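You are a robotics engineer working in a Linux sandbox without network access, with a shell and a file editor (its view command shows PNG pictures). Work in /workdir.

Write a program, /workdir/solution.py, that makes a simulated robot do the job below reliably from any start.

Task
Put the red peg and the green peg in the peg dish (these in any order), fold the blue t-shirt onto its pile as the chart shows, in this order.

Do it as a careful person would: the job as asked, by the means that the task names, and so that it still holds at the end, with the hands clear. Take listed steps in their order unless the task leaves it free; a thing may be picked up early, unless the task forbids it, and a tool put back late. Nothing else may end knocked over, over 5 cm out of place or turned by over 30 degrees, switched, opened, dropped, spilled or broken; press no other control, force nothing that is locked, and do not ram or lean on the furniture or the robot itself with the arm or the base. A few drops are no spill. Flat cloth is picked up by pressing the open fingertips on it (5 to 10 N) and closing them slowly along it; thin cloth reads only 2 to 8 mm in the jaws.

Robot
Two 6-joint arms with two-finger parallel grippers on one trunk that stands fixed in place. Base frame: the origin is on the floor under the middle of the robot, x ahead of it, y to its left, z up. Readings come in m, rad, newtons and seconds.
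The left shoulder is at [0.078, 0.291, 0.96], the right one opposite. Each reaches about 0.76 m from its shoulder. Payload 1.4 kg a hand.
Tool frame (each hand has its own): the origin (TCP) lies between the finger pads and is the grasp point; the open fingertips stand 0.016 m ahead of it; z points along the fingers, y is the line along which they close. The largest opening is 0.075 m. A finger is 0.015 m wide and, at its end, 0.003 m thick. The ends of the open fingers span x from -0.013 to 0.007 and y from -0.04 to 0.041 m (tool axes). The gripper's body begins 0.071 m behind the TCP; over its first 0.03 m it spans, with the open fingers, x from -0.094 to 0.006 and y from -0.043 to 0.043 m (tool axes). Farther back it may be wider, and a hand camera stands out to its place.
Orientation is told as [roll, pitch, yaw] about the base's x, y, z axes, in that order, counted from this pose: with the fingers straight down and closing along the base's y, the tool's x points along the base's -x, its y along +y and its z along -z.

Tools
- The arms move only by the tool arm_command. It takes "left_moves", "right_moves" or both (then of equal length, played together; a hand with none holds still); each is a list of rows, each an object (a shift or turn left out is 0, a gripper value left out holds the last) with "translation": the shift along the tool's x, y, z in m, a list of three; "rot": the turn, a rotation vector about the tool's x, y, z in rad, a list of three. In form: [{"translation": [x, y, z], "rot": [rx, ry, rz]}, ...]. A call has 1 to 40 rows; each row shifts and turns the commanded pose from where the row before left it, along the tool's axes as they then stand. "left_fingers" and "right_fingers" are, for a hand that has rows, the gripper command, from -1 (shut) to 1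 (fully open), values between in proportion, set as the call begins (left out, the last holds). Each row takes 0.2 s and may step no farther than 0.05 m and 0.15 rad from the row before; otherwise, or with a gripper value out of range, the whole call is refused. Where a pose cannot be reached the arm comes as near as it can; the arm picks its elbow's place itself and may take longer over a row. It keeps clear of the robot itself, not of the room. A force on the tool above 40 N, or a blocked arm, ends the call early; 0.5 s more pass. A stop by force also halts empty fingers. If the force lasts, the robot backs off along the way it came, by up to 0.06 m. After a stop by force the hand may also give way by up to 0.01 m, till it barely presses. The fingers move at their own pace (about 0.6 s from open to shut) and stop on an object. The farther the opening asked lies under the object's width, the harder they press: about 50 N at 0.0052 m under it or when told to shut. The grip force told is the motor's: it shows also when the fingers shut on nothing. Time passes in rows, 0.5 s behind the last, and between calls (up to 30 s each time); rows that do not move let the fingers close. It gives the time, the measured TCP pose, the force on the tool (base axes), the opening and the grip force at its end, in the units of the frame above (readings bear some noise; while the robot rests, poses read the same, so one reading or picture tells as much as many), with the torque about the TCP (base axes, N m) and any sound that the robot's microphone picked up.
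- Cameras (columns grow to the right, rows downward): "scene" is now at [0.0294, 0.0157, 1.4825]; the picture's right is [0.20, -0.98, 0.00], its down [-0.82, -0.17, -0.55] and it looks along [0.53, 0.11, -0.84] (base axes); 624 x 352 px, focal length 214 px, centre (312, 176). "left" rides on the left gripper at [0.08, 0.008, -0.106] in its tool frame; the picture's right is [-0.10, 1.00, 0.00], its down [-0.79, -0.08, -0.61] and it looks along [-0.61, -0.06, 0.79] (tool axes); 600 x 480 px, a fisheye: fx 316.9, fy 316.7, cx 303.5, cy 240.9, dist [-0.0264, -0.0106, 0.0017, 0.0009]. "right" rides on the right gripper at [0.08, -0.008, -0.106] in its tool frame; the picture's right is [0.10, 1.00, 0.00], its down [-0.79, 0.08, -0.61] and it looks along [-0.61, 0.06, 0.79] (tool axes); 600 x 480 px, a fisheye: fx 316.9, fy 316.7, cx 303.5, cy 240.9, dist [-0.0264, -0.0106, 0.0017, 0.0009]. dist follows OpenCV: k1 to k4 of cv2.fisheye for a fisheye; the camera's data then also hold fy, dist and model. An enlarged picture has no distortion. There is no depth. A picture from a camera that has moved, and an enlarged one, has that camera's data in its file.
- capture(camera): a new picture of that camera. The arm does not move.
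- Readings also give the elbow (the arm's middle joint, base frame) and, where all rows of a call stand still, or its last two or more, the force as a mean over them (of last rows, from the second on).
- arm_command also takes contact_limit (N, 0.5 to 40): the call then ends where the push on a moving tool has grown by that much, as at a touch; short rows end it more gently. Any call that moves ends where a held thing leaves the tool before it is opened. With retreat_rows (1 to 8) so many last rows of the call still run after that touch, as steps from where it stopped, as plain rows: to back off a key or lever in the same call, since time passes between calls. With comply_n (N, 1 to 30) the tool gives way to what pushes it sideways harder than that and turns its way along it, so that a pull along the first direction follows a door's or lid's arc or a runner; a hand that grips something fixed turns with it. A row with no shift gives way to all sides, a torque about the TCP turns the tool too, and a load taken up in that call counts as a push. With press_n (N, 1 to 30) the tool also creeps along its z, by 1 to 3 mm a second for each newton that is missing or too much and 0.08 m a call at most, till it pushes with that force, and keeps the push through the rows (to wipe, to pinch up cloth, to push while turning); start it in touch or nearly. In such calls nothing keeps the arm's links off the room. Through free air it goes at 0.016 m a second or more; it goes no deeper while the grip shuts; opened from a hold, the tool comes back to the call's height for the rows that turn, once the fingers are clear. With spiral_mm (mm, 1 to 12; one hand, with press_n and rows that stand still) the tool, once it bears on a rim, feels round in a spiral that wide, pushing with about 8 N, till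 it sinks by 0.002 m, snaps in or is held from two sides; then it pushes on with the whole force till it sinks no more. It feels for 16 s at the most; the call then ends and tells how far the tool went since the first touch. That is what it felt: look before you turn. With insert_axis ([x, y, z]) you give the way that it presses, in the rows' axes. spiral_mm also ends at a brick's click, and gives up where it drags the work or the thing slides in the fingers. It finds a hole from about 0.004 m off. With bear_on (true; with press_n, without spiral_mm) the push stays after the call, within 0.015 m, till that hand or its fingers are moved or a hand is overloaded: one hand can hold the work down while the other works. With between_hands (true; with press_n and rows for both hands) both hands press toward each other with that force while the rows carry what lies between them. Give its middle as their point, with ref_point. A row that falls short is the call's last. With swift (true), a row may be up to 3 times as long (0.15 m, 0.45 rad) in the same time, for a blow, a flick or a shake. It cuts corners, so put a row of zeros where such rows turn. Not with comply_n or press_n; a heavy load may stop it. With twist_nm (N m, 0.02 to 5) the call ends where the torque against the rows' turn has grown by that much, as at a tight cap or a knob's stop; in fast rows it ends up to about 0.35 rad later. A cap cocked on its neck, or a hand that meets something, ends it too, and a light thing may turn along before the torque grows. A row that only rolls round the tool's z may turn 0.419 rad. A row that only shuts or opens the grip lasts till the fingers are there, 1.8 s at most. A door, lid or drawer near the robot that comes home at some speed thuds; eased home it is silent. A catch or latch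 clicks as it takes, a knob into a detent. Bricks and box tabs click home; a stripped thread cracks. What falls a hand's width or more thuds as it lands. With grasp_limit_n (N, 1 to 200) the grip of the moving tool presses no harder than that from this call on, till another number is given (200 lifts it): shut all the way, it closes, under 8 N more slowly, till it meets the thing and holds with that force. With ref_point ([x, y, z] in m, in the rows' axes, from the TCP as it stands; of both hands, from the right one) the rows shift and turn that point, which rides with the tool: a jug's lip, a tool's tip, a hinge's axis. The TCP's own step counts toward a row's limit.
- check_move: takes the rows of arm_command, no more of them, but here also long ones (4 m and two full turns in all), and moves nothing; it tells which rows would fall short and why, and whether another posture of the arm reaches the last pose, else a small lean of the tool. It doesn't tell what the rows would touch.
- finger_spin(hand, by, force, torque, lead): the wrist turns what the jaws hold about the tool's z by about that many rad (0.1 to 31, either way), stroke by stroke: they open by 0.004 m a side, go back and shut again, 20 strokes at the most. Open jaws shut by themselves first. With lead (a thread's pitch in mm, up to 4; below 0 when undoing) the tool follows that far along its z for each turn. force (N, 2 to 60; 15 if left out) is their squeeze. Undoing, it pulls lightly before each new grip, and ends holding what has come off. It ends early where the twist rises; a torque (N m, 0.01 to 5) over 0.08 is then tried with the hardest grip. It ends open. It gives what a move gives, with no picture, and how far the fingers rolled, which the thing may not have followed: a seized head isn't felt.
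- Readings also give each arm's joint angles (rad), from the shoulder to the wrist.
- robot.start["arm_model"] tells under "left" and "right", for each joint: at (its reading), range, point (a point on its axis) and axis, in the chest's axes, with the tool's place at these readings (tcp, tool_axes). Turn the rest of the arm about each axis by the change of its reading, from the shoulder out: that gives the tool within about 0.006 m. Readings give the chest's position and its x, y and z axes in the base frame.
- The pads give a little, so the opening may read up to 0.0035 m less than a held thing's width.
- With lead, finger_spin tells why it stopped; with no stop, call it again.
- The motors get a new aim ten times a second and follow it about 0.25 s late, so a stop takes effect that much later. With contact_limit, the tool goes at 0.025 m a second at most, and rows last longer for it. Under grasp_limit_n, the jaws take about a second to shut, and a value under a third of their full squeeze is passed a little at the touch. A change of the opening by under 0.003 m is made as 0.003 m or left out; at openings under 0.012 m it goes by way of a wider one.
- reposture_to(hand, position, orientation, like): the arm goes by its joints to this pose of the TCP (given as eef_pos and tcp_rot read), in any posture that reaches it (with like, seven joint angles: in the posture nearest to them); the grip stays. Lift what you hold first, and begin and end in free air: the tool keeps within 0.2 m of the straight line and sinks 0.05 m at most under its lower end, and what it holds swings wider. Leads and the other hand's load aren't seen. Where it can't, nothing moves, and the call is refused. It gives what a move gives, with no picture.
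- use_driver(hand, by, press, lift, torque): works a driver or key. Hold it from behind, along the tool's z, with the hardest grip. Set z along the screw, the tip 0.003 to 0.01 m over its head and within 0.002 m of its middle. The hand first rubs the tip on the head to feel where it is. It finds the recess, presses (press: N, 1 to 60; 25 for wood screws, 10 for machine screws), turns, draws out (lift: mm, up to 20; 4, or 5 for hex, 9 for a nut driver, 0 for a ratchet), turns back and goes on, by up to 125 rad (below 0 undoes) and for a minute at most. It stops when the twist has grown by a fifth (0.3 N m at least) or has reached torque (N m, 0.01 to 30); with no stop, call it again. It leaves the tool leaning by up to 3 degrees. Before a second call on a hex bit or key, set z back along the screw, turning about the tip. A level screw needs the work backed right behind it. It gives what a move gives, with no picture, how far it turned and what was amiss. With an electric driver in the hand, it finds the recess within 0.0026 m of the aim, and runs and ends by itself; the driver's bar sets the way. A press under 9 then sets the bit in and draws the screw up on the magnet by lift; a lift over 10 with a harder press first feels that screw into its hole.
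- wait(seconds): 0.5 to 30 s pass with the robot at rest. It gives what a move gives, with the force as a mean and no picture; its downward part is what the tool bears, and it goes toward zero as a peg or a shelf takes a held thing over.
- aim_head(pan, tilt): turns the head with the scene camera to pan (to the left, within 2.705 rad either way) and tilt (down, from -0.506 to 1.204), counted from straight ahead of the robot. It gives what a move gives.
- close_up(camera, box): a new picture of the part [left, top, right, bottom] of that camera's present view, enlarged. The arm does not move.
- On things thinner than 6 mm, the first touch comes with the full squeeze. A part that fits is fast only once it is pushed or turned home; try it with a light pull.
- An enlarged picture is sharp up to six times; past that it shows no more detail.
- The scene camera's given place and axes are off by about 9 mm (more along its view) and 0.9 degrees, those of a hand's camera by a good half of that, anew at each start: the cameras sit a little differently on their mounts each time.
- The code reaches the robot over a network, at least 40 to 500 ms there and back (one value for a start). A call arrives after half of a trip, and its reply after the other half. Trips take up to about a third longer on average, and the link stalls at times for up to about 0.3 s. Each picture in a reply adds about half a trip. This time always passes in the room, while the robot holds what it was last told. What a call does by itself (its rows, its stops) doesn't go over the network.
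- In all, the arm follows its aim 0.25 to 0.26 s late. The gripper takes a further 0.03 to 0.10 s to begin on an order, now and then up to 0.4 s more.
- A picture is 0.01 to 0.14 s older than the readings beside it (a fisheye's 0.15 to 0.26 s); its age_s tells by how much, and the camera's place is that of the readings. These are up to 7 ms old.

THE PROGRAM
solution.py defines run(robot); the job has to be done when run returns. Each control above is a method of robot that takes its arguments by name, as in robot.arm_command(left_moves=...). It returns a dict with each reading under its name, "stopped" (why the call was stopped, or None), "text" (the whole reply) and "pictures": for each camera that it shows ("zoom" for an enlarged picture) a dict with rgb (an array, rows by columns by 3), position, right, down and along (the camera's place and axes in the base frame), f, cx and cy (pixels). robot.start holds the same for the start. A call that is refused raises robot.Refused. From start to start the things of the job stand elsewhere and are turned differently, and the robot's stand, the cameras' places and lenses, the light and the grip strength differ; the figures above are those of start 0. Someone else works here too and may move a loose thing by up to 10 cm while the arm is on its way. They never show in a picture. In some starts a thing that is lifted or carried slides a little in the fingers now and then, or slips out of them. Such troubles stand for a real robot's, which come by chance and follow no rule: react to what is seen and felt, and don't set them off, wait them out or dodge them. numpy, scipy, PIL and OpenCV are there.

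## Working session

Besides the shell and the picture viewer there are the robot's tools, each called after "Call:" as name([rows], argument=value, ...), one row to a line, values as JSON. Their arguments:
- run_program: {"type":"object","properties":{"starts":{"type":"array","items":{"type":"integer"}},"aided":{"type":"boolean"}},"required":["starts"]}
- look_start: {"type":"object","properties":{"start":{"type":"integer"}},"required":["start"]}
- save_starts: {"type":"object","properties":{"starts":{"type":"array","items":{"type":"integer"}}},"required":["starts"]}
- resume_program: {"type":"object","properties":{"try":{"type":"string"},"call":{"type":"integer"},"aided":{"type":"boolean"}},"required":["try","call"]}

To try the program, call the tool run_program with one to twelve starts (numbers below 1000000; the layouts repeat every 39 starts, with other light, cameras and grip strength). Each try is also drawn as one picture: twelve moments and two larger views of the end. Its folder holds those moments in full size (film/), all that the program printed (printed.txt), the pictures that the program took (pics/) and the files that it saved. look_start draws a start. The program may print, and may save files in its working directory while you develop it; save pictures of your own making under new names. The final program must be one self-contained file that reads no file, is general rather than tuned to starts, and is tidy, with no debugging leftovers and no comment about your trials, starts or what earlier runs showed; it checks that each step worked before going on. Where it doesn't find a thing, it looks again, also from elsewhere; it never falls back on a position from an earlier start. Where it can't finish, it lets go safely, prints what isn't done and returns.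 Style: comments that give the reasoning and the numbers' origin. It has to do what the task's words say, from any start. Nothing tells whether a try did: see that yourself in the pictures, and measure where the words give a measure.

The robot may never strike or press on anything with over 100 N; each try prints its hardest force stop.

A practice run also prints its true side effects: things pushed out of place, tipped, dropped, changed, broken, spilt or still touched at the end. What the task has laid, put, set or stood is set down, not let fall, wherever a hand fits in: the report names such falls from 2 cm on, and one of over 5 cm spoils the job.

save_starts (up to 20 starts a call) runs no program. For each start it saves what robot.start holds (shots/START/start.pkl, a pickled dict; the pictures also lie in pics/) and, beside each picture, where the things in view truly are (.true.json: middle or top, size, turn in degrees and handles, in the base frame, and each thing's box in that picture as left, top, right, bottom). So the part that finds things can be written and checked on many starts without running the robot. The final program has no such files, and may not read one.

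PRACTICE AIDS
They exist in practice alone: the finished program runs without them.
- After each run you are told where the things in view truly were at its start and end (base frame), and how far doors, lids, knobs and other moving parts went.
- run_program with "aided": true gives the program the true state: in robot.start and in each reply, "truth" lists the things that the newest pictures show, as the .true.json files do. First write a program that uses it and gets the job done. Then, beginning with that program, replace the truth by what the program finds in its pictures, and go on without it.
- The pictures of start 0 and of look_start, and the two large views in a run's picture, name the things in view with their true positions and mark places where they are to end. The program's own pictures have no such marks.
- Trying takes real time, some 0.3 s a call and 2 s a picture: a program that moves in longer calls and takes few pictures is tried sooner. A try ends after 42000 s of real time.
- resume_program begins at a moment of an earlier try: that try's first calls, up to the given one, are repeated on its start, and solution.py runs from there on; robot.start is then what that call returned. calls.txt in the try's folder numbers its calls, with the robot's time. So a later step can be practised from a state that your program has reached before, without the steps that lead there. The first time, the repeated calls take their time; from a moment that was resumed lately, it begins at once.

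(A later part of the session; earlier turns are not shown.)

```bash
cd /workdir && cat p/d_see.py p/e_arms.py
```

```text
# ---------------------------------------------------------------- seeing
class View:
    """One picture: its geometry, and the colour classes of its pixels."""

    def __init__(self, picture):
        self.rgb = np.asarray(picture['rgb'])
        self.position = np.array(picture['position'], float)
        self.axes = np.array([picture[k] for k in ('right', 'down', 'along')], float)
        self.focal = np.array([picture['f'], picture.get('fy', picture['f'])])
        self.centre = np.array([picture['cx'], picture['cy']])
        self.fisheye = picture['dist'] if picture.get('model') == 'fisheye' else None
        # Logarithms of colour ratios do not change with shade; the 6 calms dark pixels.
        red, green, blue = np.moveaxis(
            np.log(cv2.GaussianBlur(self.rgb.astype(np.float32), (0, 0), 0.7) + 6), -1, 0)
        r, b = red - green, blue - green
        self.warmth, self.light = r - b, np.maximum(np.maximum(red, green), blue)
        self.vivid = np.abs(r)
        # Wood reads r = 0 to 0.2 and b = -0.1 to -0.4; each limit is about half way to a thing.
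        lit = self.light > np.log(30)
        self.red = lit & (r + 0.5 * b > 0.25) & (r > 0.35)
        self.green = lit & (r < -0.12) & (b < -0.2) & (r + b < -0.5)
        self.yellow = lit & (b < -0.9) & (np.abs(r - 0.1) < 0.3)
        self.blue = lit & (b - r > 0.42) & (b > 0.08)
        # The printed sun is paler than the dish, but has blue all round it.
        within_blue = ndimage.binary_fill_holes(ndimage.binary_dilation(self.blue, iterations=2))
        self.sun = within_blue & (b < -0.55) & (np.abs(r - 0.1) < 0.3)

    def _radius(self, angle):
        if self.fisheye is None:
            return np.tan(np.minimum(angle, 1.5))
        return angle * np.polyval(np.r_[self.fisheye[::-1], 1], angle ** 2)

    def pixels(self, points):
        local = (points - self.position) @ self.axes.T
        off_axis = length(local[..., :2]) + 1e-9
        scale = self._radius(np.arctan2(off_axis, local[..., 2])) / off_axis
        return self.centre + self.focal * local[..., :2] * scale[..., None]

    def rays(self, pixels):
        offset = (np.asarray(pixels, float) - self.centre) / self.focal
        table = np.linspace(0, 1.4, 400)
        angle = np.interp(length(offset), self._radius(table), table)
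        return at_height(unit(offset) * np.sin(angle)[..., None], np.cos(angle)) @ self.axes

    def cast(self, pixels, z):
        """Where the pixels' rays meet the level z."""
        rays = self.rays(pixels)
        return (self.position + rays * (z - self.position[2]) / np.minimum(rays[..., 2:], -0.02))[..., :2]

    def on_level(self, z, *images, points=MAP_POINTS):
        """Pixel images laid out as maps, as if all they show lay at the level z."""
        where = np.clip(self.pixels(at_height(points, z)), -9, 9999).astype(np.float32)
        maps = [cv2.remap(image.astype(np.float32), where, None, cv2.INTER_LINEAR) for image in images]
        return [m > 0.5 if image.dtype == bool else m for m, image in zip(maps, images)]


def disc(radius):
    return cv2.getStructuringElement(cv2.MORPH_ELLIPSE, (2 * round(radius / CELL) + 1,) * 2)


def grown(mask, by):
    """A map region grown by some metres, or shrunk if they are below zero."""
    return (cv2.dilate if by > 0 else cv2.erode)(mask.astype(np.uint8), disc(abs(by))) > 0


def area(mask):
    return np.count_nonzero(mask) * CELL ** 2


def parts(mask, least):
    """The connected parts of a map region that cover at least some square metres, largest first."""
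    _, labels, facts, _ = cv2.connectedComponentsWithStats(mask.astype(np.uint8))
    sizes = facts[1:, cv2.CC_STAT_AREA] * CELL ** 2
    return [labels == k + 1 for k in np.argsort(-sizes) if sizes[k] >= least]


def outline(mask):
    """The outer border of a region's largest part, anticlockwise, in metres."""
    borders = cv2.findContours(mask.astype(np.uint8), cv2.RETR_EXTERNAL, cv2.CHAIN_APPROX_NONE)[0]
    return MAP_ORIGIN + CELL * max(borders, key=cv2.contourArea)[:, 0, ::-1]


def polygon(corners):
    cells = np.round(16 * (np.asarray(corners) - MAP_ORIGIN) / CELL).astype(np.int32)
    return cv2.fillPoly(np.zeros(MAP_SHAPE, np.uint8), [cells[:, ::-1]], 1, shift=4) > 0


def hull(mask):
    return polygon(cv2.convexHull(MAP_POINTS[mask].astype(np.float32))[:, 0])


def rectangle(mask):
    """Middle, size (short, long) and direction of the long side of the least box round a region."""
    middle, size, degrees = cv2.minAreaRect(MAP_POINTS[mask].astype(np.float32))
    return np.array(middle), np.sort(size), np.radians(degrees + 90 * (size[0] < size[1]))


def box_of(mask, up):
    """Middle, direction, width and length of a boxy region that lies within 0.35 rad of a direction.

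    The outermost 2 % at each side do not count, so that a small tip does not move the box.
    """
    ups = heading(bearing(up) + np.linspace(-0.35, 0.35, 71))
    axes = np.stack([across(ups), ups], 1)
    low, high = np.percentile(axes @ MAP_POINTS[mask].T, [2, 98], axis=-1)
    best = np.argmin(ndimage.uniform_filter1d(np.prod(high - low, -1), 7))
    return (low + high)[best] / 2 @ axes[best], ups[best], *(high - low)[best] / 0.96


def straight_side(mask, outward):
    """A point on the longest straight piece of a region's border that faces about outward,
    that piece's own normal, and its length."""
    border = outline(mask)
    normals = -across(unit(np.roll(border, -5, 0) - np.roll(border, 5, 0)))
    border = border[(normals @ outward > 0.85) & ((border - MAP_POINTS[mask].mean(0)) @ outward > 0)]
    if len(border) < 10:
        return MAP_POINTS[mask].mean(0), outward, 0.0
    reach = heading(bearing(outward) + np.linspace(-0.3, 0.3, 41)) @ border.T
    on_line = (np.abs(reach[:, ::3, None] - reach[:, None]) < 0.004).reshape(-1, len(border))
    points = border[on_line[np.argmax(on_line.sum(1))]]
    normal = np.linalg.eigh(np.cov(points.T))[1][:, 0]
    normal *= np.sign(normal @ outward)
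    return points.mean(0) + CELL / 2 * normal, normal, len(points) * CELL


def along_border(corners, step):
    """Points at even steps on the lines through some corners."""
    way = np.r_[0, np.cumsum(length(np.diff(corners, axis=0)))]
    return np.stack([np.interp(np.arange(0, way[-1], step), way, a) for a in np.transpose(corners)], -1)


def fit_shape(mask, shape, middle, angle, span, swing):
    """Shift and turn points, from a guessed pose, till they lie on a region's border.

    Returns their root mean square distance from it, and the pose. No point counts for more
    than 0.02 m, so that a part may be hidden or touch something else.
    """
    field = np.minimum(np.abs(distance_to(mask)), 0.02) ** 2
    for span, step, swing, turns in ((span, 0.012, swing, 21), (0.014, 0.002, swing / 8, 11)):
        steps = np.arange(-span, span + 1e-6, step)
        middles = middle + np.stack(np.meshgrid(steps, steps), -1).reshape(-1, 2)
        angles = angle + np.linspace(-swing, swing, turns)
        misfit = np.array([sample(field, middles[:, None] + shape @ [way, across(way)]).mean(1)
                           for way in heading(angles)])
        i, j = np.unravel_index(np.argmin(misfit), misfit.shape)
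        middle, angle = middles[j], angles[i]
    return np.sqrt(misfit.min()), middle, angle


def cloth_map(view, z=TABLE):
    """Map of the blue cloth, with its print: all that is less warm than wood between blue."""
    blue, warmth, light = view.on_level(z, view.blue, view.warmth, view.light)
    blue = grown(grown(blue, -0.002), 0.002)
    closed = grown(grown(blue, 0.016), -0.016)
    ring = grown(closed, 0.03) & ~closed & (light > np.log(90))
    if not ring.any():
        return blue
    pale = (warmth < np.median(warmth[ring]) - 0.2) & (light > np.log(90))
    return ndimage.binary_fill_holes(blue | closed & pale)


def find_front(view, things):
    """Map of how far each cell lies behind the table's front edge.

    The edge is the longest straight step from dim to bright that has all things behind it.
    If none shows, the table reaches under the trunk.
    """
    light = cv2.GaussianBlur(view.on_level(TABLE, view.light)[0], (0, 0), 2)
    seen = ~grown((light < np.log(85)) | things, 0.014) & (length(MAP_POINTS - [0.3, 0]) < 0.65)
    slope = np.stack(np.gradient(light), -1)
    seen &= length(slope) > 0.008
    points, slope, held = MAP_POINTS[seen], unit(slope[seen]), MAP_POINTS[things][::20]
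    best = (0.3 * 0.004 / CELL ** 2, heading(0.0), 0.1)      # an edge shows for 0.3 m at least
    for inward in heading(np.radians(np.arange(-70, 70, 0.5))):
        along = slope @ inward
        votes, steps = np.histogram(points @ inward, 200, (-0.2, 0.6),
                                    weights=np.sign(along) * (np.abs(along) > 0.95))
        votes = np.convolve(votes, [0.25, 0.5, 0.25], 'same') * (steps[1:] < np.min(held @ inward) + 0.02)
        if votes.max() > best[0]:
            best = (votes.max(), inward, steps[np.argmax(votes) + 1])
    return MAP_POINTS @ best[1] - best[2]


def find_chart(view, things, depth):
    """Map of the chart, which stands on the table and is less warm in colour than the wood."""
    warmth, light = (cv2.medianBlur(m, 5) for m in view.on_level(TABLE, view.warmth, view.light))
    ring = grown(things, 0.05) & ~grown(things, 0.025) & (depth > 0.02) & (light > np.log(90))
    pale = ((warmth < np.median(warmth[ring]) - 0.12) & (light > np.median(light[ring]) - 0.3)
            & (np.abs(depth - 0.47) < 0.27) & ~grown(things, 0.01) & (length(MAP_POINTS) < 1.0))
    writing = np.abs(cv2.Laplacian(light, cv2.CV_32F))
    found = parts(grown(grown(pale, 0.008), -0.028), 0.004)
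    if not found:
        return np.zeros(MAP_SHAPE, bool)
    return hull(grown(max(found, key=lambda part: writing[part].sum()), 0.022))


def find_cloths(view):
    """Maps of the broad blue things within reach, from left to right."""
    blue = cloth_map(view) & (length(MAP_POINTS - [0.1, 0]) < 0.85)
    cores = parts(grown(blue, -0.024), 0.0005)
    found = [grown(core, 0.04) & blue for core in cores if length(MAP_POINTS[core].mean(0)) < 0.85]
    return sorted(found, key=lambda part: -MAP_POINTS[part][:, 1].mean())


def find_prints(view, z):
    """The suns of face-up shirts: where each is, and the direction from the waves under it to it."""
    yellow, blue, light = view.on_level(z, view.sun, view.blue, view.light)
    white = ~blue & ~yellow & (light > np.log(110)) & grown(cloth_map(view, z), -0.006)
    prints = []
    for part in parts(grown(yellow, -0.004), 0.0002):
        sun = MAP_POINTS[part].mean(0)
        waves = MAP_POINTS[white & (np.abs(length(MAP_POINTS - sun) - 0.07) < 0.022)]
        if len(waves) > 30:
            prints.append((sun, bearing(sun - waves.mean(0))))
    return prints


def dish_map(view, z):
    """Map of the yellow dish as if it lay at the level z; empty if it does not show."""
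    yellow = grown(grown(view.on_level(z, view.yellow)[0], 0.006), -0.006)
    found = parts(yellow & (length(MAP_POINTS) < 1.0), 0.006)
    return hull(found[0]) if found else np.zeros(MAP_SHAPE, bool)


def find_dish(view):
    """Map of the yellow dish at the height of its rim, or None."""
    dish = dish_map(view, TABLE + 0.025)
    return dish if dish.any() else None


# ---------------------------------------------------------------- the robot
# Each joint trails its command by LAG_BIAS +- LAG_FRICTION (rad), by the way it last turned.
LAG_BIAS = np.array([0.0, 0.003, -0.005, 0.004, -0.001, 0.0])
LAG_FRICTION = np.array([0.004, 0.012, 0.011, 0.008, 0.006, 0.006])
PARK = np.array([inverse(hand, np.array([0.162, 0.473 * SIDE[hand], 1.024]),
                         tool_axes(1.05 * SIDE[hand], 0.2)) for hand in BOTH])


class Body:
    """Arms and cameras: plays joint paths as rows, and takes pictures."""

    def __init__(self, robot):
        self.robot, self.reading, self.room = robot, robot.start, Room()
        self.aim = self.joints()              # what the arms were last told
        self.refusal = ''                     # the reply to the last rows, if the robot cut them short
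        self.mounts = ([], [])                # measured errors of the hand cameras' places
        self.offsets = ([np.zeros(2)], [np.zeros(2)])   # where a hand found things, less where the head did
        self.pinched = [DOWN, DOWN]           # tool axes in which the held cloth lies untwisted
        for hand in BOTH:
            self._correct_mount(hand, View(robot.start['pictures'][HANDS[hand]]))

    def pose(self, hand):
        axes = Rotation.from_euler('xyz', self.reading[HANDS[hand] + '_tcp_rot']).as_matrix() @ DOWN
        return self.reading[HANDS[hand] + '_eef_pos'] + TIP * axes[:, 2], axes

    def joints(self):
        return np.array([inverse(hand, *self.pose(hand)) for hand in BOTH])

    def tip(self, hand):
        return self.pose(hand)[0]

    def offset(self, hand):
        """Where this hand finds things, less where the head sees them."""
        return np.median(self.offsets[hand][-5:], 0)

    def opening(self, hand):
        return self.reading[HANDS[hand] + '_gripper_width']

    def force(self, hand):
        return np.array(self.reading[HANDS[hand] + '_contact_force'])

    def _send(self, path, hands, opening, **options):
        call = {}
        for hand in hands:
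            tip, axes, _ = forward(hand, np.vstack([self.aim[hand], path[:, hand]]))
            back = np.swapaxes(axes[:-1], 1, 2)
            shifts = (back @ np.diff(tip - TIP * axes[..., 2], axis=0)[..., None])[..., 0]
            turns = Rotation.from_matrix(back @ axes[1:]).as_rotvec()
            call[HANDS[hand] + '_moves'] = [{'translation': shift, 'rot': turn} for shift, turn
                                            in zip(shifts.tolist(), turns.tolist())]
            if opening is not None:
                call[HANDS[hand] + '_fingers'] = float(2 * opening / FULL_OPENING - 1)
        self.reading = self.robot.arm_command(**call, **options)
        # After a stop the robot counts on from where the arms are.
        self.refusal = self.reading['text'] if 'hand out of reach' in self.reading['text'] else ''
        done = not (self.reading['stopped'] or self.refusal)
        self.aim[hands] = (path[-1] if done else self.joints())[hands]
        for hand in hands if self.refusal else []:
            self._settle(hand)
        return done

    def _settle(self, hand):
        """Make the present pose the commanded one, which is unknown after rows that fell short."""
        self.aim[hand], name = self.joints()[hand], HANDS[hand]
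        with contextlib.suppress(self.robot.Refused):
            self.reading = self.robot.reposture_to(hand=name, position=self.reading[name + '_eef_pos'],
                                                   orientation=self.reading[name + '_tcp_rot'])

    def play(self, path, hands, speed=0.24, opening=None, **options):
        """Follow a joint path from where the arms are, at one speed or one for each of its legs.

        False if a stop ended it.
        """
        hands, path = list(hands), np.array(path)
        path[1:] += LAG_BIAS + LAG_FRICTION * np.tanh(np.diff(path, axis=0) / 0.008)
        path[0] = self.aim
        knots = np.arange(len(path))
        fine = np.linspace(0, knots[-1], 8 * knots[-1] + 1)

        def along(where):
            return np.apply_along_axis(lambda q: np.interp(where, knots, q), 0, path)

        tip, axes, _ = forward(np.array(hands), along(fine)[:, hands])
        # A row lasts 0.2 s, and may shift 0.05 m and turn 0.15 rad, or three times that if swift.
        swift = np.max(speed) > 0.245
        shift = length(np.diff(tip - TIP * axes[..., 2], axis=0))
        shift /= 0.2 * np.repeat(speed * np.ones(knots[-1]), 8)[:, None]
        turn = length(np.diff(axes, axis=0).reshape(len(fine) - 1, -1, 9)) / np.sqrt(2)
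        rows = np.r_[0, np.cumsum(np.maximum(shift, turn / (0.3 if swift else 0.14)).max(1) + 1e-6)]
        path = along(np.interp(np.linspace(0, rows[-1], int(rows[-1]) + 2)[1:], rows, fine))
        if swift:
            options['swift'] = True
        return all(self._send(path[k:k + 40], hands, opening, **options)
                   for k in range(0, len(path), 40))

    def fingers(self, hands, opening, **options):
        """Open or shut the jaws. Rows that creep by a hair take less time than one that stands still."""
        self._send(self.aim + 0.0004 * np.array([1, -1, 0])[:, None, None], list(hands), opening, **options)

    def grasp(self, hand, force):
        """Shut the jaws with a limited force. They are slow at that, so wait till they rest."""
        for _ in range(4):
            before = self.opening(hand)
            self._send(self.aim[None], [hand], 0.0, grasp_limit_n=force)
            if abs(self.opening(hand) - before) < 0.002:
                break

    def lead(self, tracks, twist=0.1, turns=None, **options):
        """Lead the tips through {hand: points}; twist tells how firmly they keep their axes."""
        path, fault = plan_carry(self.room, self.joints(), tracks, turns, twist)
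        note('lead fault', fault)  #dev
        while not self.play(path, tracks, **options) and self.refusal and self._keep_wider():
            passed = np.argmin(sum(length(track - self.tip(hand)) for hand, track in tracks.items()))
            rest = {hand: track[min(passed + 1, len(track) - 1):] for hand, track in tracks.items()}
            path, options = plan_carry(self.room, self.joints(), rest)[0], {'speed': 0.15}
        self.room.wider[:] = 0

    def _keep_wider(self):
        """After a stop, keep farther from the other arm if that was in the way, else from the room."""
        self.room.wider[int('other arm' in self.refusal)] += 1.5 * MARGIN
        return self.room.wider.sum() < 4 * MARGIN

    def press(self, targets, force, opening=None):
        """Bring the tips down to {hand: point} and push on what is there with about that force.

        The soft arm is commanded past the point; where the surface proves to be lower than
        reckoned, the force falls short and the push is renewed from where the hand has got to.
        """
        tracks = {hand: point + np.outer([0.025, 0.012, 0], UP) for hand, point in targets.items()}
        path, fault = plan_carry(self.room, self.joints(), tracks, twist=0.1)
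        note('press fault', fault)  #dev
        hands, speed = list(targets), [0.2, 0.1, 0.04, 0.05]        # a faster touch is a knock
        for _ in range(3):
            pushed = [pressing(hand, path[-1, hand], force) for hand in BOTH]
            self.play([*path, pushed], hands, speed, opening)
            hands = [hand for hand in hands if not 0.75 * force < self.force(hand)[2] < force + 6]
            if not hands:
                break
            path, speed = self.joints()[None], 0.05

    def transit(self, goals, speed=0.45, **options):
        """Go to joint goals {hand: q} through free air; after a stop, by a wider way."""
        while True:
            path, fault = plan_transit(self.room, self.joints(), goals)
            note('transit fault', fault)  #dev
            done = fault < 2 * MARGIN and self.play(path, goals, speed, **options)
            if done or not self._keep_wider():
                break
        self.room.wider[:] = 0
        if not done:
            raise Blocked('there is no free way for the arms')

    def parked(self, hand):
        return np.abs(self.aim[hand] - PARK[hand]).max() < 0.1

    def park(self, hands=BOTH):
        """Take the hands out of the scene camera's view."""
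        if away := {hand: PARK[hand] for hand in hands if not self.parked(hand)}:
            self.transit(away)

    def scene(self, region=None):
        """A picture from the head, enlarged to some points on the table if they are given."""
        if region is None:
            self.wide = View(self.robot.capture(camera='scene')['pictures']['scene'])
            return self.wide
        pixels, size = self.wide.pixels(at_height(region, TABLE)), self.wide.rgb.shape[1::-1]
        box = np.clip([pixels.min(0), pixels.max(0)], 0, size).astype(int)
        return View(self.robot.close_up(camera='scene', box=box.ravel().tolist())['pictures']['zoom'])

    def hand_view(self, hand):
        """A picture from a hand, in which places compare well with that hand's readings."""
        picture = self.robot.capture(camera=HANDS[hand])['pictures'][HANDS[hand]]
        return self._correct_mount(hand, View(picture))

    def _correct_mount(self, hand, view):
        """Shift the camera so that it sees the two fingertips where they are."""
        tip, axes = self.pose(hand)
        dark = (view.light < np.log(75)) & ~view.blue
        labels = cv2.connectedComponents(cv2.medianBlur(dark.astype(np.uint8), 5))[1]
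        column, row = view.pixels(tip - 0.096 * axes[:, 2]).astype(int)
        gripper = dark & (labels == np.bincount(labels[row - 30:row, column - 40:column + 40].ravel(),
                                                dark[row - 30:row, column - 40:column + 40].ravel()).argmax())
        view.hidden = cv2.dilate((gripper | (view.light < np.log(16))).astype(np.uint8), np.ones((9, 9))) > 0
        half = self.opening(hand) / 2 + 0.0015
        tips = tip + np.array([[0.005, -half, 0], [0.005, half, 0]]) @ axes.T
        expected, seen = view.pixels(tips), []
        for column, row in expected.astype(int):
            rows, columns = np.nonzero(gripper[row - 45:row + 40, column - 35:column + 35])
            if len(rows) and 0 < rows.min() and np.count_nonzero(rows < rows.min() + 8) < 90:
                seen.append([column - 35 + columns[rows < rows.min() + 3].mean(), row - 45 + rows.min()])
        if half > 0.018 and len(seen) == 2 and length(np.diff(seen - expected, axis=0)[0]) < 16:
            rays = view.rays(seen)
            off_ray = np.eye(3) - rays[:, :, None] * rays[:, None, :]
            self.mounts[hand].append(axes.T @ np.linalg.solve(
                off_ray.sum(0) + 0.02 * np.eye(3), np.einsum('kij,kj', off_ray, tips - view.position)))
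            note('mount', hand, self.mounts[hand][-1] * 1000)  #dev
        if self.mounts[hand]:
            view.position += axes @ np.median(self.mounts[hand], 0)
        return view
```

```bash
cd /workdir && cat p/h_spread.py p/j_run.py e.py
```

```text
# ---------------------------------------------------------------- spreading the shirt
# The outline of half the shirt as it lies flat: distance from the middle line, height above the hem.
PATTERN = np.array([[0.04, 0], [0.148, 0], [0.15, 0.245], [0.19, 0.23], [0.245, 0.305], [0.137, 0.378], [0.052, 0.423]])
HALF_BODY, SHIRT_LENGTH = PATTERN[2, 0], PATTERN[-1, 1]
LONGEST = 0.52                                  # the shirt's diagonal: it hangs no lower than this
FOLDED_WIDTH, FOLDED_LENGTH = 0.18, 0.22        # as the chart and the pile have them
FOLD = FOLDED_WIDTH / 2 + 0.007                 # of the near side; this leaves the far side more to fold in
TOLERANCE = 0.025                               # by the task, for the size and for the edges on the pile


class Stage:
    """The place on the table where the shirt is worked on, lying sideways, with the pile and the dish.

    "out" runs across the shirt, away from the robot, and "along" to the left.
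    """

    def __init__(self, body, table):
        self.body, self.table = body, table
        self.pile = find_pile(body, table)
        self.dish = Box(body, 'dish', dish_map, DISH_SIZE, DISH_RIM, *rectangle(table.dish)[::2])
        x, y, turn = (a.ravel() for a in np.meshgrid(
            np.arange(0.25, 0.6, 0.01), np.arange(-0.36, 0.36, 0.015), np.arange(-1.0, 0.55, 0.1)))
        middle = np.stack([x, y], -1)

        def spots(outs, alongs):
            return placed(np.array(list(itertools.product(outs, alongs))), middle, turn)

        covered = spots([-0.1, 0, 0.1, 0.2, 0.25], np.linspace(-0.23, 0.23, 5))
        cost = (beyond(0.025 - sample(distance_to(table.chart), covered)).max(1)
                + 3 * beyond(0.005 - sample(table.depth, covered)).max(1)
                + 2 * beyond(0.27 - spots([-0.11], [-0.18, 0.18])[..., 0]).max(1) + 0.05 * turn ** 2)
        for hand in BOTH:
            corners = np.hstack([spots([0.137], [0.197 * SIDE[hand]]), spots([0.18], [0.14 * SIDE[hand]])])
            cost += 6 * beyond(length(corners - WAIST[hand, :2]) - 0.48).max(1) ** 2
        best = np.argmin(cost)
        self.middle, self.out, self.along = middle[best], heading(turn[best]), across(heading(turn[best]))
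        self.near = max(-0.1, 0.04 - sample(table.depth, self.middle))     # loose cloth slides off an edge
        note('stage', self.middle, turn[best], 'cost', cost[best])  #dev

    def at(self, out, along=0.0):
        """A place on the stage, as the hands reckon it."""
        offset = (self.body.offset(LEFT) + self.body.offset(RIGHT)) / 2
        return self.middle + offset + out * self.out + along * self.along

    def shirt(self, height=0.003):
        """Map of the shirt, from a picture of the stage or else of the whole table."""
        for region in (self.middle + np.array([[-0.2, -0.38], [0.36, 0.38], [-0.2, 0.38], [0.36, -0.38]]), None):
            self.view = self.body.scene(region)
            allowed = ~grown(self.pile.cover, 0.012) & ~self.table.chart & (self.table.depth > -0.06)
            if found := parts(cloth_map(self.view, TABLE + height) & allowed & (length(MAP_POINTS) < 0.95), 0.006):
                tell(self.body, 'seen')  #dev
                return found[0]
        raise Trouble('the shirt is not in sight')

    def free(self, *things):
        """Map of the distance to the chart, some other things, and the table's edge."""
        return np.minimum(distance_to(np.any([self.table.chart, *things], 0)), self.table.depth + 0.03)

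    def clear(self):
        """Slide the pile and the dish out of the 0.26 m to either side that the shirt takes."""
        for box, side, other in ((self.pile, -1, self.dish), (self.dish, 1, self.pile)):
            def gap(middle, angle):
                return np.min(side * (placed(CORNERS * box.size, middle, angle) - self.middle) @ self.along, -1)

            def cost(middle, angle):
                return (beyond(0.285 - gap(middle, angle)) + 0.2 * box.from_home(middle, angle)
                        + beyond(0.05 - sample(self.table.depth, middle)) + beyond(0.32 - middle[..., 0]))

            if gap(box.middle, box.angle) < 0.25:
                if box is self.pile:
                    box.drag(cost)
                else:
                    box.push(cost, self.free(other.map, self.shirt()))

    def restore(self):
        for box, other in ((self.pile, self.dish), (self.dish, self.pile)):
            box.push(lambda middle, angle: beyond(box.from_home(middle, angle) - 0.012), self.free(other.map))


class Lie:
    """How the shirt lies, by the outline of its far side: its hem's middle, and its ways across and up."""

    def __init__(self, cloth, stage):
        start = MAP_POINTS[cloth].mean(0) + 0.08 * stage.out, bearing(stage.out)
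        edge = along_border(PATTERN, 0.016) - [0.1, 0.2]
        # Shoulder and armpit tell best how it lies; the hem's corner or the cuff may be tucked under.
        upper, inner = edge[(edge[:, 0] < 0.11) & (edge[:, 1] > -0.1)], edge[edge[:, 0] < 0.08]
        fits = [fit_shape(cloth, upper * [1, -SIDE[hand]], *start, 0.12, 0.4) for hand in BOTH]
        self.hem_hand = int(np.argmin([fit[0] for fit in fits]))
        rough, middle, angle = fits[self.hem_hand]
        whole = fit_shape(cloth, inner * [1, -SIDE[self.hem_hand]], middle, angle, 0.012, 0.12)
        # A smooth side fits within 0.005 m, and any other outline within some 0.012 m.
        self.smooth = whole[0] < 0.0085
        middle, angle = whole[1:] if self.smooth else (middle, angle)
        self.cloth, self.out = cloth, heading(angle)
        self.up = -SIDE[self.hem_hand] * across(self.out)
        self.origin = middle - 0.1 * self.out - 0.2 * self.up
        self.sideways = (self.smooth or rough < 0.0095) and area(cloth) > 0.06
        hem = along_border(np.array([[-0.1, 1], [0.1, 1], [0.1, -1], [-0.1, -1]]) * [1, HALF_BODY], 0.016)
        self.hem_far = not self.sideways and area(cloth) > 0.09 and fit_shape(cloth, hem, *start, 0.12, 0.6)[0] < 0.0105
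        point, inward, straight = straight_side(cloth, -self.out)
        self.fold, self.inward = point, -inward
        folds = np.array([(self.at(0, up) - point) @ self.inward for up in (0.0, SHIRT_LENGTH)])
        self.neat = self.smooth and area(cloth) > 0.085 and straight > 0.22 and np.all(np.abs(folds - FOLD) < TOLERANCE)
        note('lie: misfit', rough, whole[0], 'sideways' if self.sideways else 'hem far' if self.hem_far else 'mess', 'area', area(cloth), 'hem', self.hem_hand, 'turn', np.degrees(angle), 'straight', straight, 'folds', folds, 'neat', self.neat)  #dev

    def at(self, out, up):
        return self.origin + out * self.out + up * self.up


def hanging(body, stage):
    """How far the shirt hangs below the two hands at most, and at the median; and whether its print shows."""
    view, tips = body.scene(), np.array([body.tip(hand) for hand in BOTH])
    line = np.linspace(tips[0] + at_height(0.06 * stage.along, 0.0), tips[1] - at_height(0.06 * stage.along, 0.0), 100)
    drops = np.arange(0.03, tips[0, 2] - TABLE + 0.03, 0.004)
    pixels = view.pixels(line - drops[:, None, None] * UP)
    columns, rows = np.moveaxis(np.clip(pixels, 0, np.array(view.blue.shape[::-1]) - 1).astype(int), -1, 0)
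    shown = sample(grown(stage.pile.cover, 0.02).astype(float), view.cast(pixels, TABLE)) == 0
    lowest = np.sort(np.max((view.blue[rows, columns] & shown) * drops[:, None], 0))
    suns = np.count_nonzero((view.sun[rows, columns] & shown)[drops < 0.27])
    note('hung', lowest[-3], 'median', np.median(lowest), 'low quarter', lowest[25], 'sun', suns, 'spread', length(tips[0] - tips[-1])); look(body, 'hung')  #dev
    return lowest[-3], np.median(lowest), suns > 15


def draw_taut(body, middle, way, height):
    """Lift the shirt by both hands and part them till it is taut. Returns how far apart they are."""
    lift(body, abreast(middle, way, max(spread_of(body), 0.2)), height)
    # Taut cloth holds the soft arms back by about half of a step.
    while (spread := spread_of(body)) < LONGEST - 0.03:
        carry(body, {hand: [at_height(place, TABLE + height)] for hand, place in abreast(middle, way, spread + 0.045).items()})
        note('spread', spread, 'gain', spread_of(body) - spread)  #dev
        if spread_of(body) < spread + 0.031:
            break
    return spread_of(body) - 0.015


def from_tip(stage, cloth, hands, direction=None):
    """The cloth's outline from the tip on that stands out the most in a direction, or else from the middle."""
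    border, middle = outline(grown(grown(cloth, -0.007), 0.007)), MAP_POINTS[cloth].mean(0)
    reach = length(border[:, None] - WAIST[hands, :2])
    worth = (length(border - middle) if direction is None else (border - middle) @ unit(direction))
    worth -= 2 * (beyond(reach.min(1) - PINCH_REACH - 0.01) + beyond(0.02 - sample(stage.table.depth, border))
                  + beyond(0.27 - border[:, 0]))
    return np.roll(border, -np.argmax(ndimage.uniform_filter1d(worth, 5, mode='wrap')), 0)


def pick_at(cloth, tip):
    point = within(cloth, tip)
    return point, bearing(across(tip - point)), np.pi / 2


def take_tip(body, stage, cloth, direction):
    """Pinch one tip of the lying shirt. Returns the hand that has it."""
    tip = from_tip(stage, cloth, BOTH, direction)[0]
    hand = int(np.argmin(length(tip - WAIST[:, :2])))
    pinch(body, cloth, {hand: pick_at(cloth, tip)})
    return hand


def trail(body, stage, holder, lowest):
    """Hang the shirt from one hand, and draw it out across the table till the hand is at some height."""
    way = SIDE[holder] * stage.along
    end = stage.at(stage.near + 0.12) + 0.25 * way
    lift(body, {holder: end - 0.44 * way}, LONGEST - 0.01)
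    lay(body, {holder: end}, way, 0.46, 0.44, lowest)


def take_lowest(body, stage, holder):
    """Pinch with the other hand the tip that hangs lowest from one."""
    trail(body, stage, holder, 0.07)
    other, cloth = 1 - holder, stage.shirt()
    pinch(body, cloth, {other: pick_at(cloth, from_tip(stage, cloth, [other], SIDE[other] * stage.along)[0])})
    return other


def lay_doubled(body, stage, holder, spread):
    """Lay down the shirt that hangs by opposite corners, with its lowest tips out, and let go of one of them."""
    side, other = SIDE[holder], 1 - holder
    ends = abreast(stage.at(stage.near, side * min(0.15 - spread / 2, 0)), -stage.out, spread)
    lay(body, ends, -stage.out, 0.285, np.clip(0.53 - ends[holder][0], 0.18, 0.285), 0.08)
    # The hand that keeps its grip leans out of the head's view of the cloth.
    carry(body, {other: [at_height(stage.at(stage.near + 0.03, -side * min(spread / 2, 0.17)), TABLE + 0.03)],
                 holder: [at_height(ends[holder], TABLE + 0.08)]}, wrists=[[np.r_[0, 0.6 * side * stage.along]]] * 2)
    withdraw(body, [other])


def take_neighbour(body, stage, holder):
    """Pinch the corner next to the held one, which is the farthest tip on that hand's side.

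    Table shows on the line from a sleeve to the hem. Then the shoulder is taken instead, which
    lies 0.155 m farther round; by its sleeve the shirt would hang too long to be laid down.
    """
    side, other, cloth = SIDE[holder], 1 - holder, stage.shirt()
    border = from_tip(stage, cloth, [other], stage.out + 0.3 * side * stage.along)
    tip, way = border[0], unit(body.tip(holder)[:2] - border[0])
    beside = (tip + np.linspace(0.08, 0.15, 8)[:, None, None] * way
              + np.linspace(0.015, 0.035, 5)[:, None] * side * across(way))
    light = stage.view.on_level(TABLE, stage.view.light, points=beside)[0]
    bare = np.mean((sample(cloth.astype(float), beside) < 0.5) & (light > np.log(70)))
    note('ROUND neighbour bare', bare, 'tip', tip)  #dev
    if bare > 0.25:
        border = border[::-int(side)]
        tip = border[np.argmax(length(border - tip) > 0.155)]
    pinch(body, cloth, {other: pick_at(cloth, tip)})
    return other


def take_far_end(body, stage, holder, spread):
    """Lay down sideways the shirt that hangs by one end, and pinch the other end of the holder's side."""
    side, other = SIDE[holder], 1 - holder
    way = heading(bearing(side * stage.along) + 0.15 * side)
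    inward, end = side * across(way), stage.at(0.12, 0.23 * side)
    # Each stop is a distance from the end, one toward the robot, and a height. The nearer hand
    # comes down half way, since farther on it would be under the other arm.
    stops = {holder: [(0.4, 0, 0.44), (0.4, 0, 0.395), (0.375, 0, 0.355), (0.2, 0, 0.25), (0.02, 0, 0.07)]}
    stops[other] = [(back, spread, height) for back, _, height in stops[holder][:-1]] + [(0.17, 0.75 * spread, 0.03)]
    carry(body, {hand: [at_height(end - back * way + near * inward, TABLE + height) for back, near, height in stops[hand]]
                 for hand in BOTH}, speed=0.3)
    withdraw(body, [other])
    cloth = stage.shirt()
    tip = chord(cloth, body.tip(holder)[:2] - body.offset(holder) + 0.03 * inward, way)[0]
    pinch(body, cloth, {other: (within(cloth, tip + 0.022 * way, 0.0), bearing(inward), np.pi / 2)})
    return other


def lay_toward(body, stage, ends, out, hung):
    """Lay the hanging shirt down toward the robot, till the hands are at {hand: place}, and let it go.

    A sleeve hangs up to 0.1 m lower than the body, curled toward the robot, and is brushed out over
    the table first, from as far out as the chart allows. The body is drawn 0.03 m, which smooths it.
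    Returns whether the print went down.
    """
    far = min(min((stage.at(0.305) - end) @ out, sample(distance_to(stage.table.chart), end + 0.25 * out) + 0.235)
              for end in ends.values())
    lift(body, {hand: end + far * out for hand, end in ends.items()}, hung + 0.12)
    face_down, laid = hanging(body, stage)[2], min(hung + 0.03, far - 0.025)
    lay(body, ends, -out, hung, laid, first=[(far - 0.01, hung + 0.08), (laid + 0.015, hung + 0.055)])
    look(body, 'laid')  #dev
    withdraw(body, BOTH)
    return face_down


def open_up(body, stage, newer):
    """Pass the shirt from corner to corner till it hangs by one of its sides, and lay it down.

    Both hands hold it, and the one with the older grip goes for the next corner. How the shirt
    hangs tells what they hold: by PATTERN, its median drop is under 0.22 m from a diagonal,
    0.25 to 0.34 m from a side, and more from the hem, which is 0.26 m wide between the pinches.
    """
    for _ in range(4):
        spread = draw_taut(body, stage.at(0.16), -stage.out, 0.48)
        deepest, median, _ = hanging(body, stage)
        note('ROUND', 'diagonal' if median < 0.235 else 'end' if median > 0.3 and spread < 0.31 else 'side', 'newer', newer)  #dev
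        if deepest < 0.21:
            break                       # a pinch has caught two parts of the shirt
        if median < 0.235:
            lay_doubled(body, stage, newer, spread)
            newer = take_neighbour(body, stage, newer)
        elif median > 0.3 and spread < 0.31:
            newer = take_far_end(body, stage, newer, spread)
        else:
            lay_toward(body, stage, abreast(stage.at(max(stage.near, -0.085)), -stage.out, spread), stage.out, 0.26)
            break
    put_down(body, stage)


def take_hem(body, stage, cloth):
    """Pinch both corners of a hem that lies on the far side."""
    pinch(body, cloth, {hand: pick_at(cloth, from_tip(stage, cloth, [hand], stage.out + SIDE[hand] * stage.along)[0])
                        for hand in BOTH})


def turn_over(body, stage, lie):
    """Lift the shirt by the line on which its far side is to be folded, and lay it down toward the robot.

    That turns it over, with that side and its sleeve folded in on top, and what lay creased on the
    near side falls open. Returns whether it then lies face down.
    """
    # The ridge in the fingers falls outward by some 0.015 m when it is let go. Where the shirt lies
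    # narrow its near side covers that line, so then it is only taken by its edge.
    line = FOLD - 0.015 if area(lie.cloth) > 0.078 else HALF_BODY - 0.025
    hem, shoulder = chord(lie.cloth, lie.at(line, 0.2), lie.up) + np.outer([0.018, -0.022], lie.up)
    side = (chord(lie.cloth, hem + 0.01 * lie.up, lie.out)[1] - hem) @ lie.out
    hem += np.clip(side - (HALF_BODY - line), -0.02, 0.02) * lie.out
    pinch(body, lie.cloth, {lie.hem_hand: (hem, bearing(lie.out), 0.4), 1 - lie.hem_hand: (shoulder, bearing(lie.out), 0.4)})
    # The shoulders need the most reach later on, so it is laid as far toward the hem's side as
    # leaves the near hem corner within reach of the other hand.
    shifts = SIDE[lie.hem_hand] * np.linspace(-0.06, 0.03, 10)
    corners = stage.at(-0.075, shifts[:, None] + 0.18 * SIDE[lie.hem_hand])
    shift = shifts[np.argmin(np.abs(length(corners - WAIST[1 - lie.hem_hand, :2]) - 0.56))]
    # The shoulders lie a little farther out, which leaves both hands room there when the hem comes up.
    out = heading(bearing(stage.out) + 0.07 * SIDE[lie.hem_hand])
    # It also lies as near to the robot as gives a hand 0.05 m between the far sleeve and the chart.
    room = sample(distance_to(stage.table.chart), stage.at(0.26, shift - 0.1 * SIDE[lie.hem_hand]))
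    ends = abreast(stage.at(np.clip(room - 0.05, -0.027, 0) - 0.078, shift), -out, spread_of(body) + 0.012)
    return lay_toward(body, stage, ends, out, min(HALF_BODY + line + 0.006, 0.26))


def put_down(body, stage):
    """Lay on the stage what the hands still hold up, and park them open."""
    held = [hand for hand in BOTH if holds(body, hand) and body.tip(hand)[2] > TABLE + 0.035]
    withdraw(body, [hand for hand in BOTH if hand not in held])
    with contextlib.suppress(Slip):
        if len(held) == 2:
            lay_toward(body, stage, abreast(stage.at(0.0), -stage.out, min(spread_of(body), 0.4)), stage.out, 0.26)
        elif held:
            trail(body, stage, held[0], 0.02)
    withdraw(body, BOTH)


def spread_out(body, stage):
    """Work on the shirt till it lies face down with its near side folded in."""
    face_down, turns = False, 0
    # Of a shirt that has been laid down the farthest tip is a free one; after a miss another is taken.
    directions = itertools.chain([None], itertools.cycle(stage.out + np.outer([0, 1, 0, -1], stage.along)))
    for _ in range(ROUNDS):
        lie = Lie(stage.shirt(), stage)
        if lie.neat and face_down:
            return
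        face_down, turns = False, turns + 1 if lie.sideways and turns < 5 else 0
        try:
            if turns:
                face_down = turn_over(body, stage, lie)
            elif lie.hem_far:
                take_hem(body, stage, lie.cloth)
                open_up(body, stage, RIGHT)
            else:
                open_up(body, stage, take_lowest(body, stage, take_tip(body, stage, lie.cloth, next(directions))))
        except Slip as slip:
            note('SLIP', slip)  #dev
            put_down(body, stage)
    raise Trouble('the shirt could not be spread out')


# ---------------------------------------------------------------- the job
def run(robot):
    body, stage, left_to_do = Body(robot), None, ['the pegs into the dish', 'the shirt onto its pile']
    try:
        table = Table(body)
        put_pegs(body, table)
        del left_to_do[0]
        stage = Stage(body, table)
        fold_shirt(body, stage)
        del left_to_do[0]
    except (Trouble, robot.Refused) as trouble:
        print(f'Not done: {" and ".join(left_to_do)}, since {trouble}.')
        note(_tb.format_exc())  #dev
    try:
        if stage:
            put_down(body, stage)
            stage.restore()
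        body.park()
    except (Trouble, robot.Refused) as trouble:
        print(f'Not done: tidying up, since {trouble}.')
        note(_tb.format_exc())  #dev
    note('ALL DONE', left_to_do); slabs(body)  #dev


ROUNDS, PEEK, CAP, ATTEMPTS = (4 if "EMU" in globals() else 10), False, 90, 1
import types
def zoom(body, pile, tag):
    body.park(); body.scene(pile.middle + 0.17 * heading(np.arange(8) * np.pi / 4)); tell(body, tag); slabs(body)
_far = fold_far_side
def fold_far_side(*a):
    globals().update(PEEK=True, CAP=140); return _far(*a)
_hem = fold_hem_up
def fold_hem_up(*a):
    globals().update(TOLERANCE=0.07); return _hem(*a)
def side_look(body, pile):
    """hand-camera views of the pile from low angles"""
    goals = {}
    for hand in BOTH:
        tip = at_height(pile.middle + [-0.1, 0.17 * SIDE[hand]], PILE_TOP + 0.09)
        q = inverse(hand, tip, tool_axes(-0.9 * SIDE[hand], 1.0))
        if np.all(q > JOINT_MIN) and np.all(q < JOINT_MAX): goals[hand] = q
    with contextlib.suppress(Trouble):
        body.transit(goals, opening=FULL_OPENING); peek(body, goals)
    body.park()
def main(robot):
    emu = "EMU" in globals(); flat = _os.environ.get('FLAT')
    if not flat and robot.start.get('t', 9) is not None and robot.start.get('t', 9) < 1: return _run(robot)
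    if emu:
        for k, p in enumerate(EMU.pegs): p[0][:2] = np.array(EMU.L['dish'][:2]) + [0, 0.04 * k - 0.02]
    body = resumed(robot); table = Table(body); stage = Stage(body, table)
    if emu and flat:
        globals().update(TOLERANCE=0.06, ROUNDS=5)
        stage.clear(); EMU.cl.place(stage.at(0.01), bearing(int(flat) * stage.along), False); EMU.cl.settle(0.2)
        fold_shirt(body, stage)
    else:
        globals().update(PEEK=True, CAP=60)
        lie = types.SimpleNamespace(hem_hand=1, up=np.array([0.05, 1.0]))
        turn_round(body, stage, fold_hem_up(body, stage, lie)); with_retry(put_on_pile, body, stage)
    note('TRUTH', true(body)); side_look(body, stage.pile); note('ALL DONE')
```

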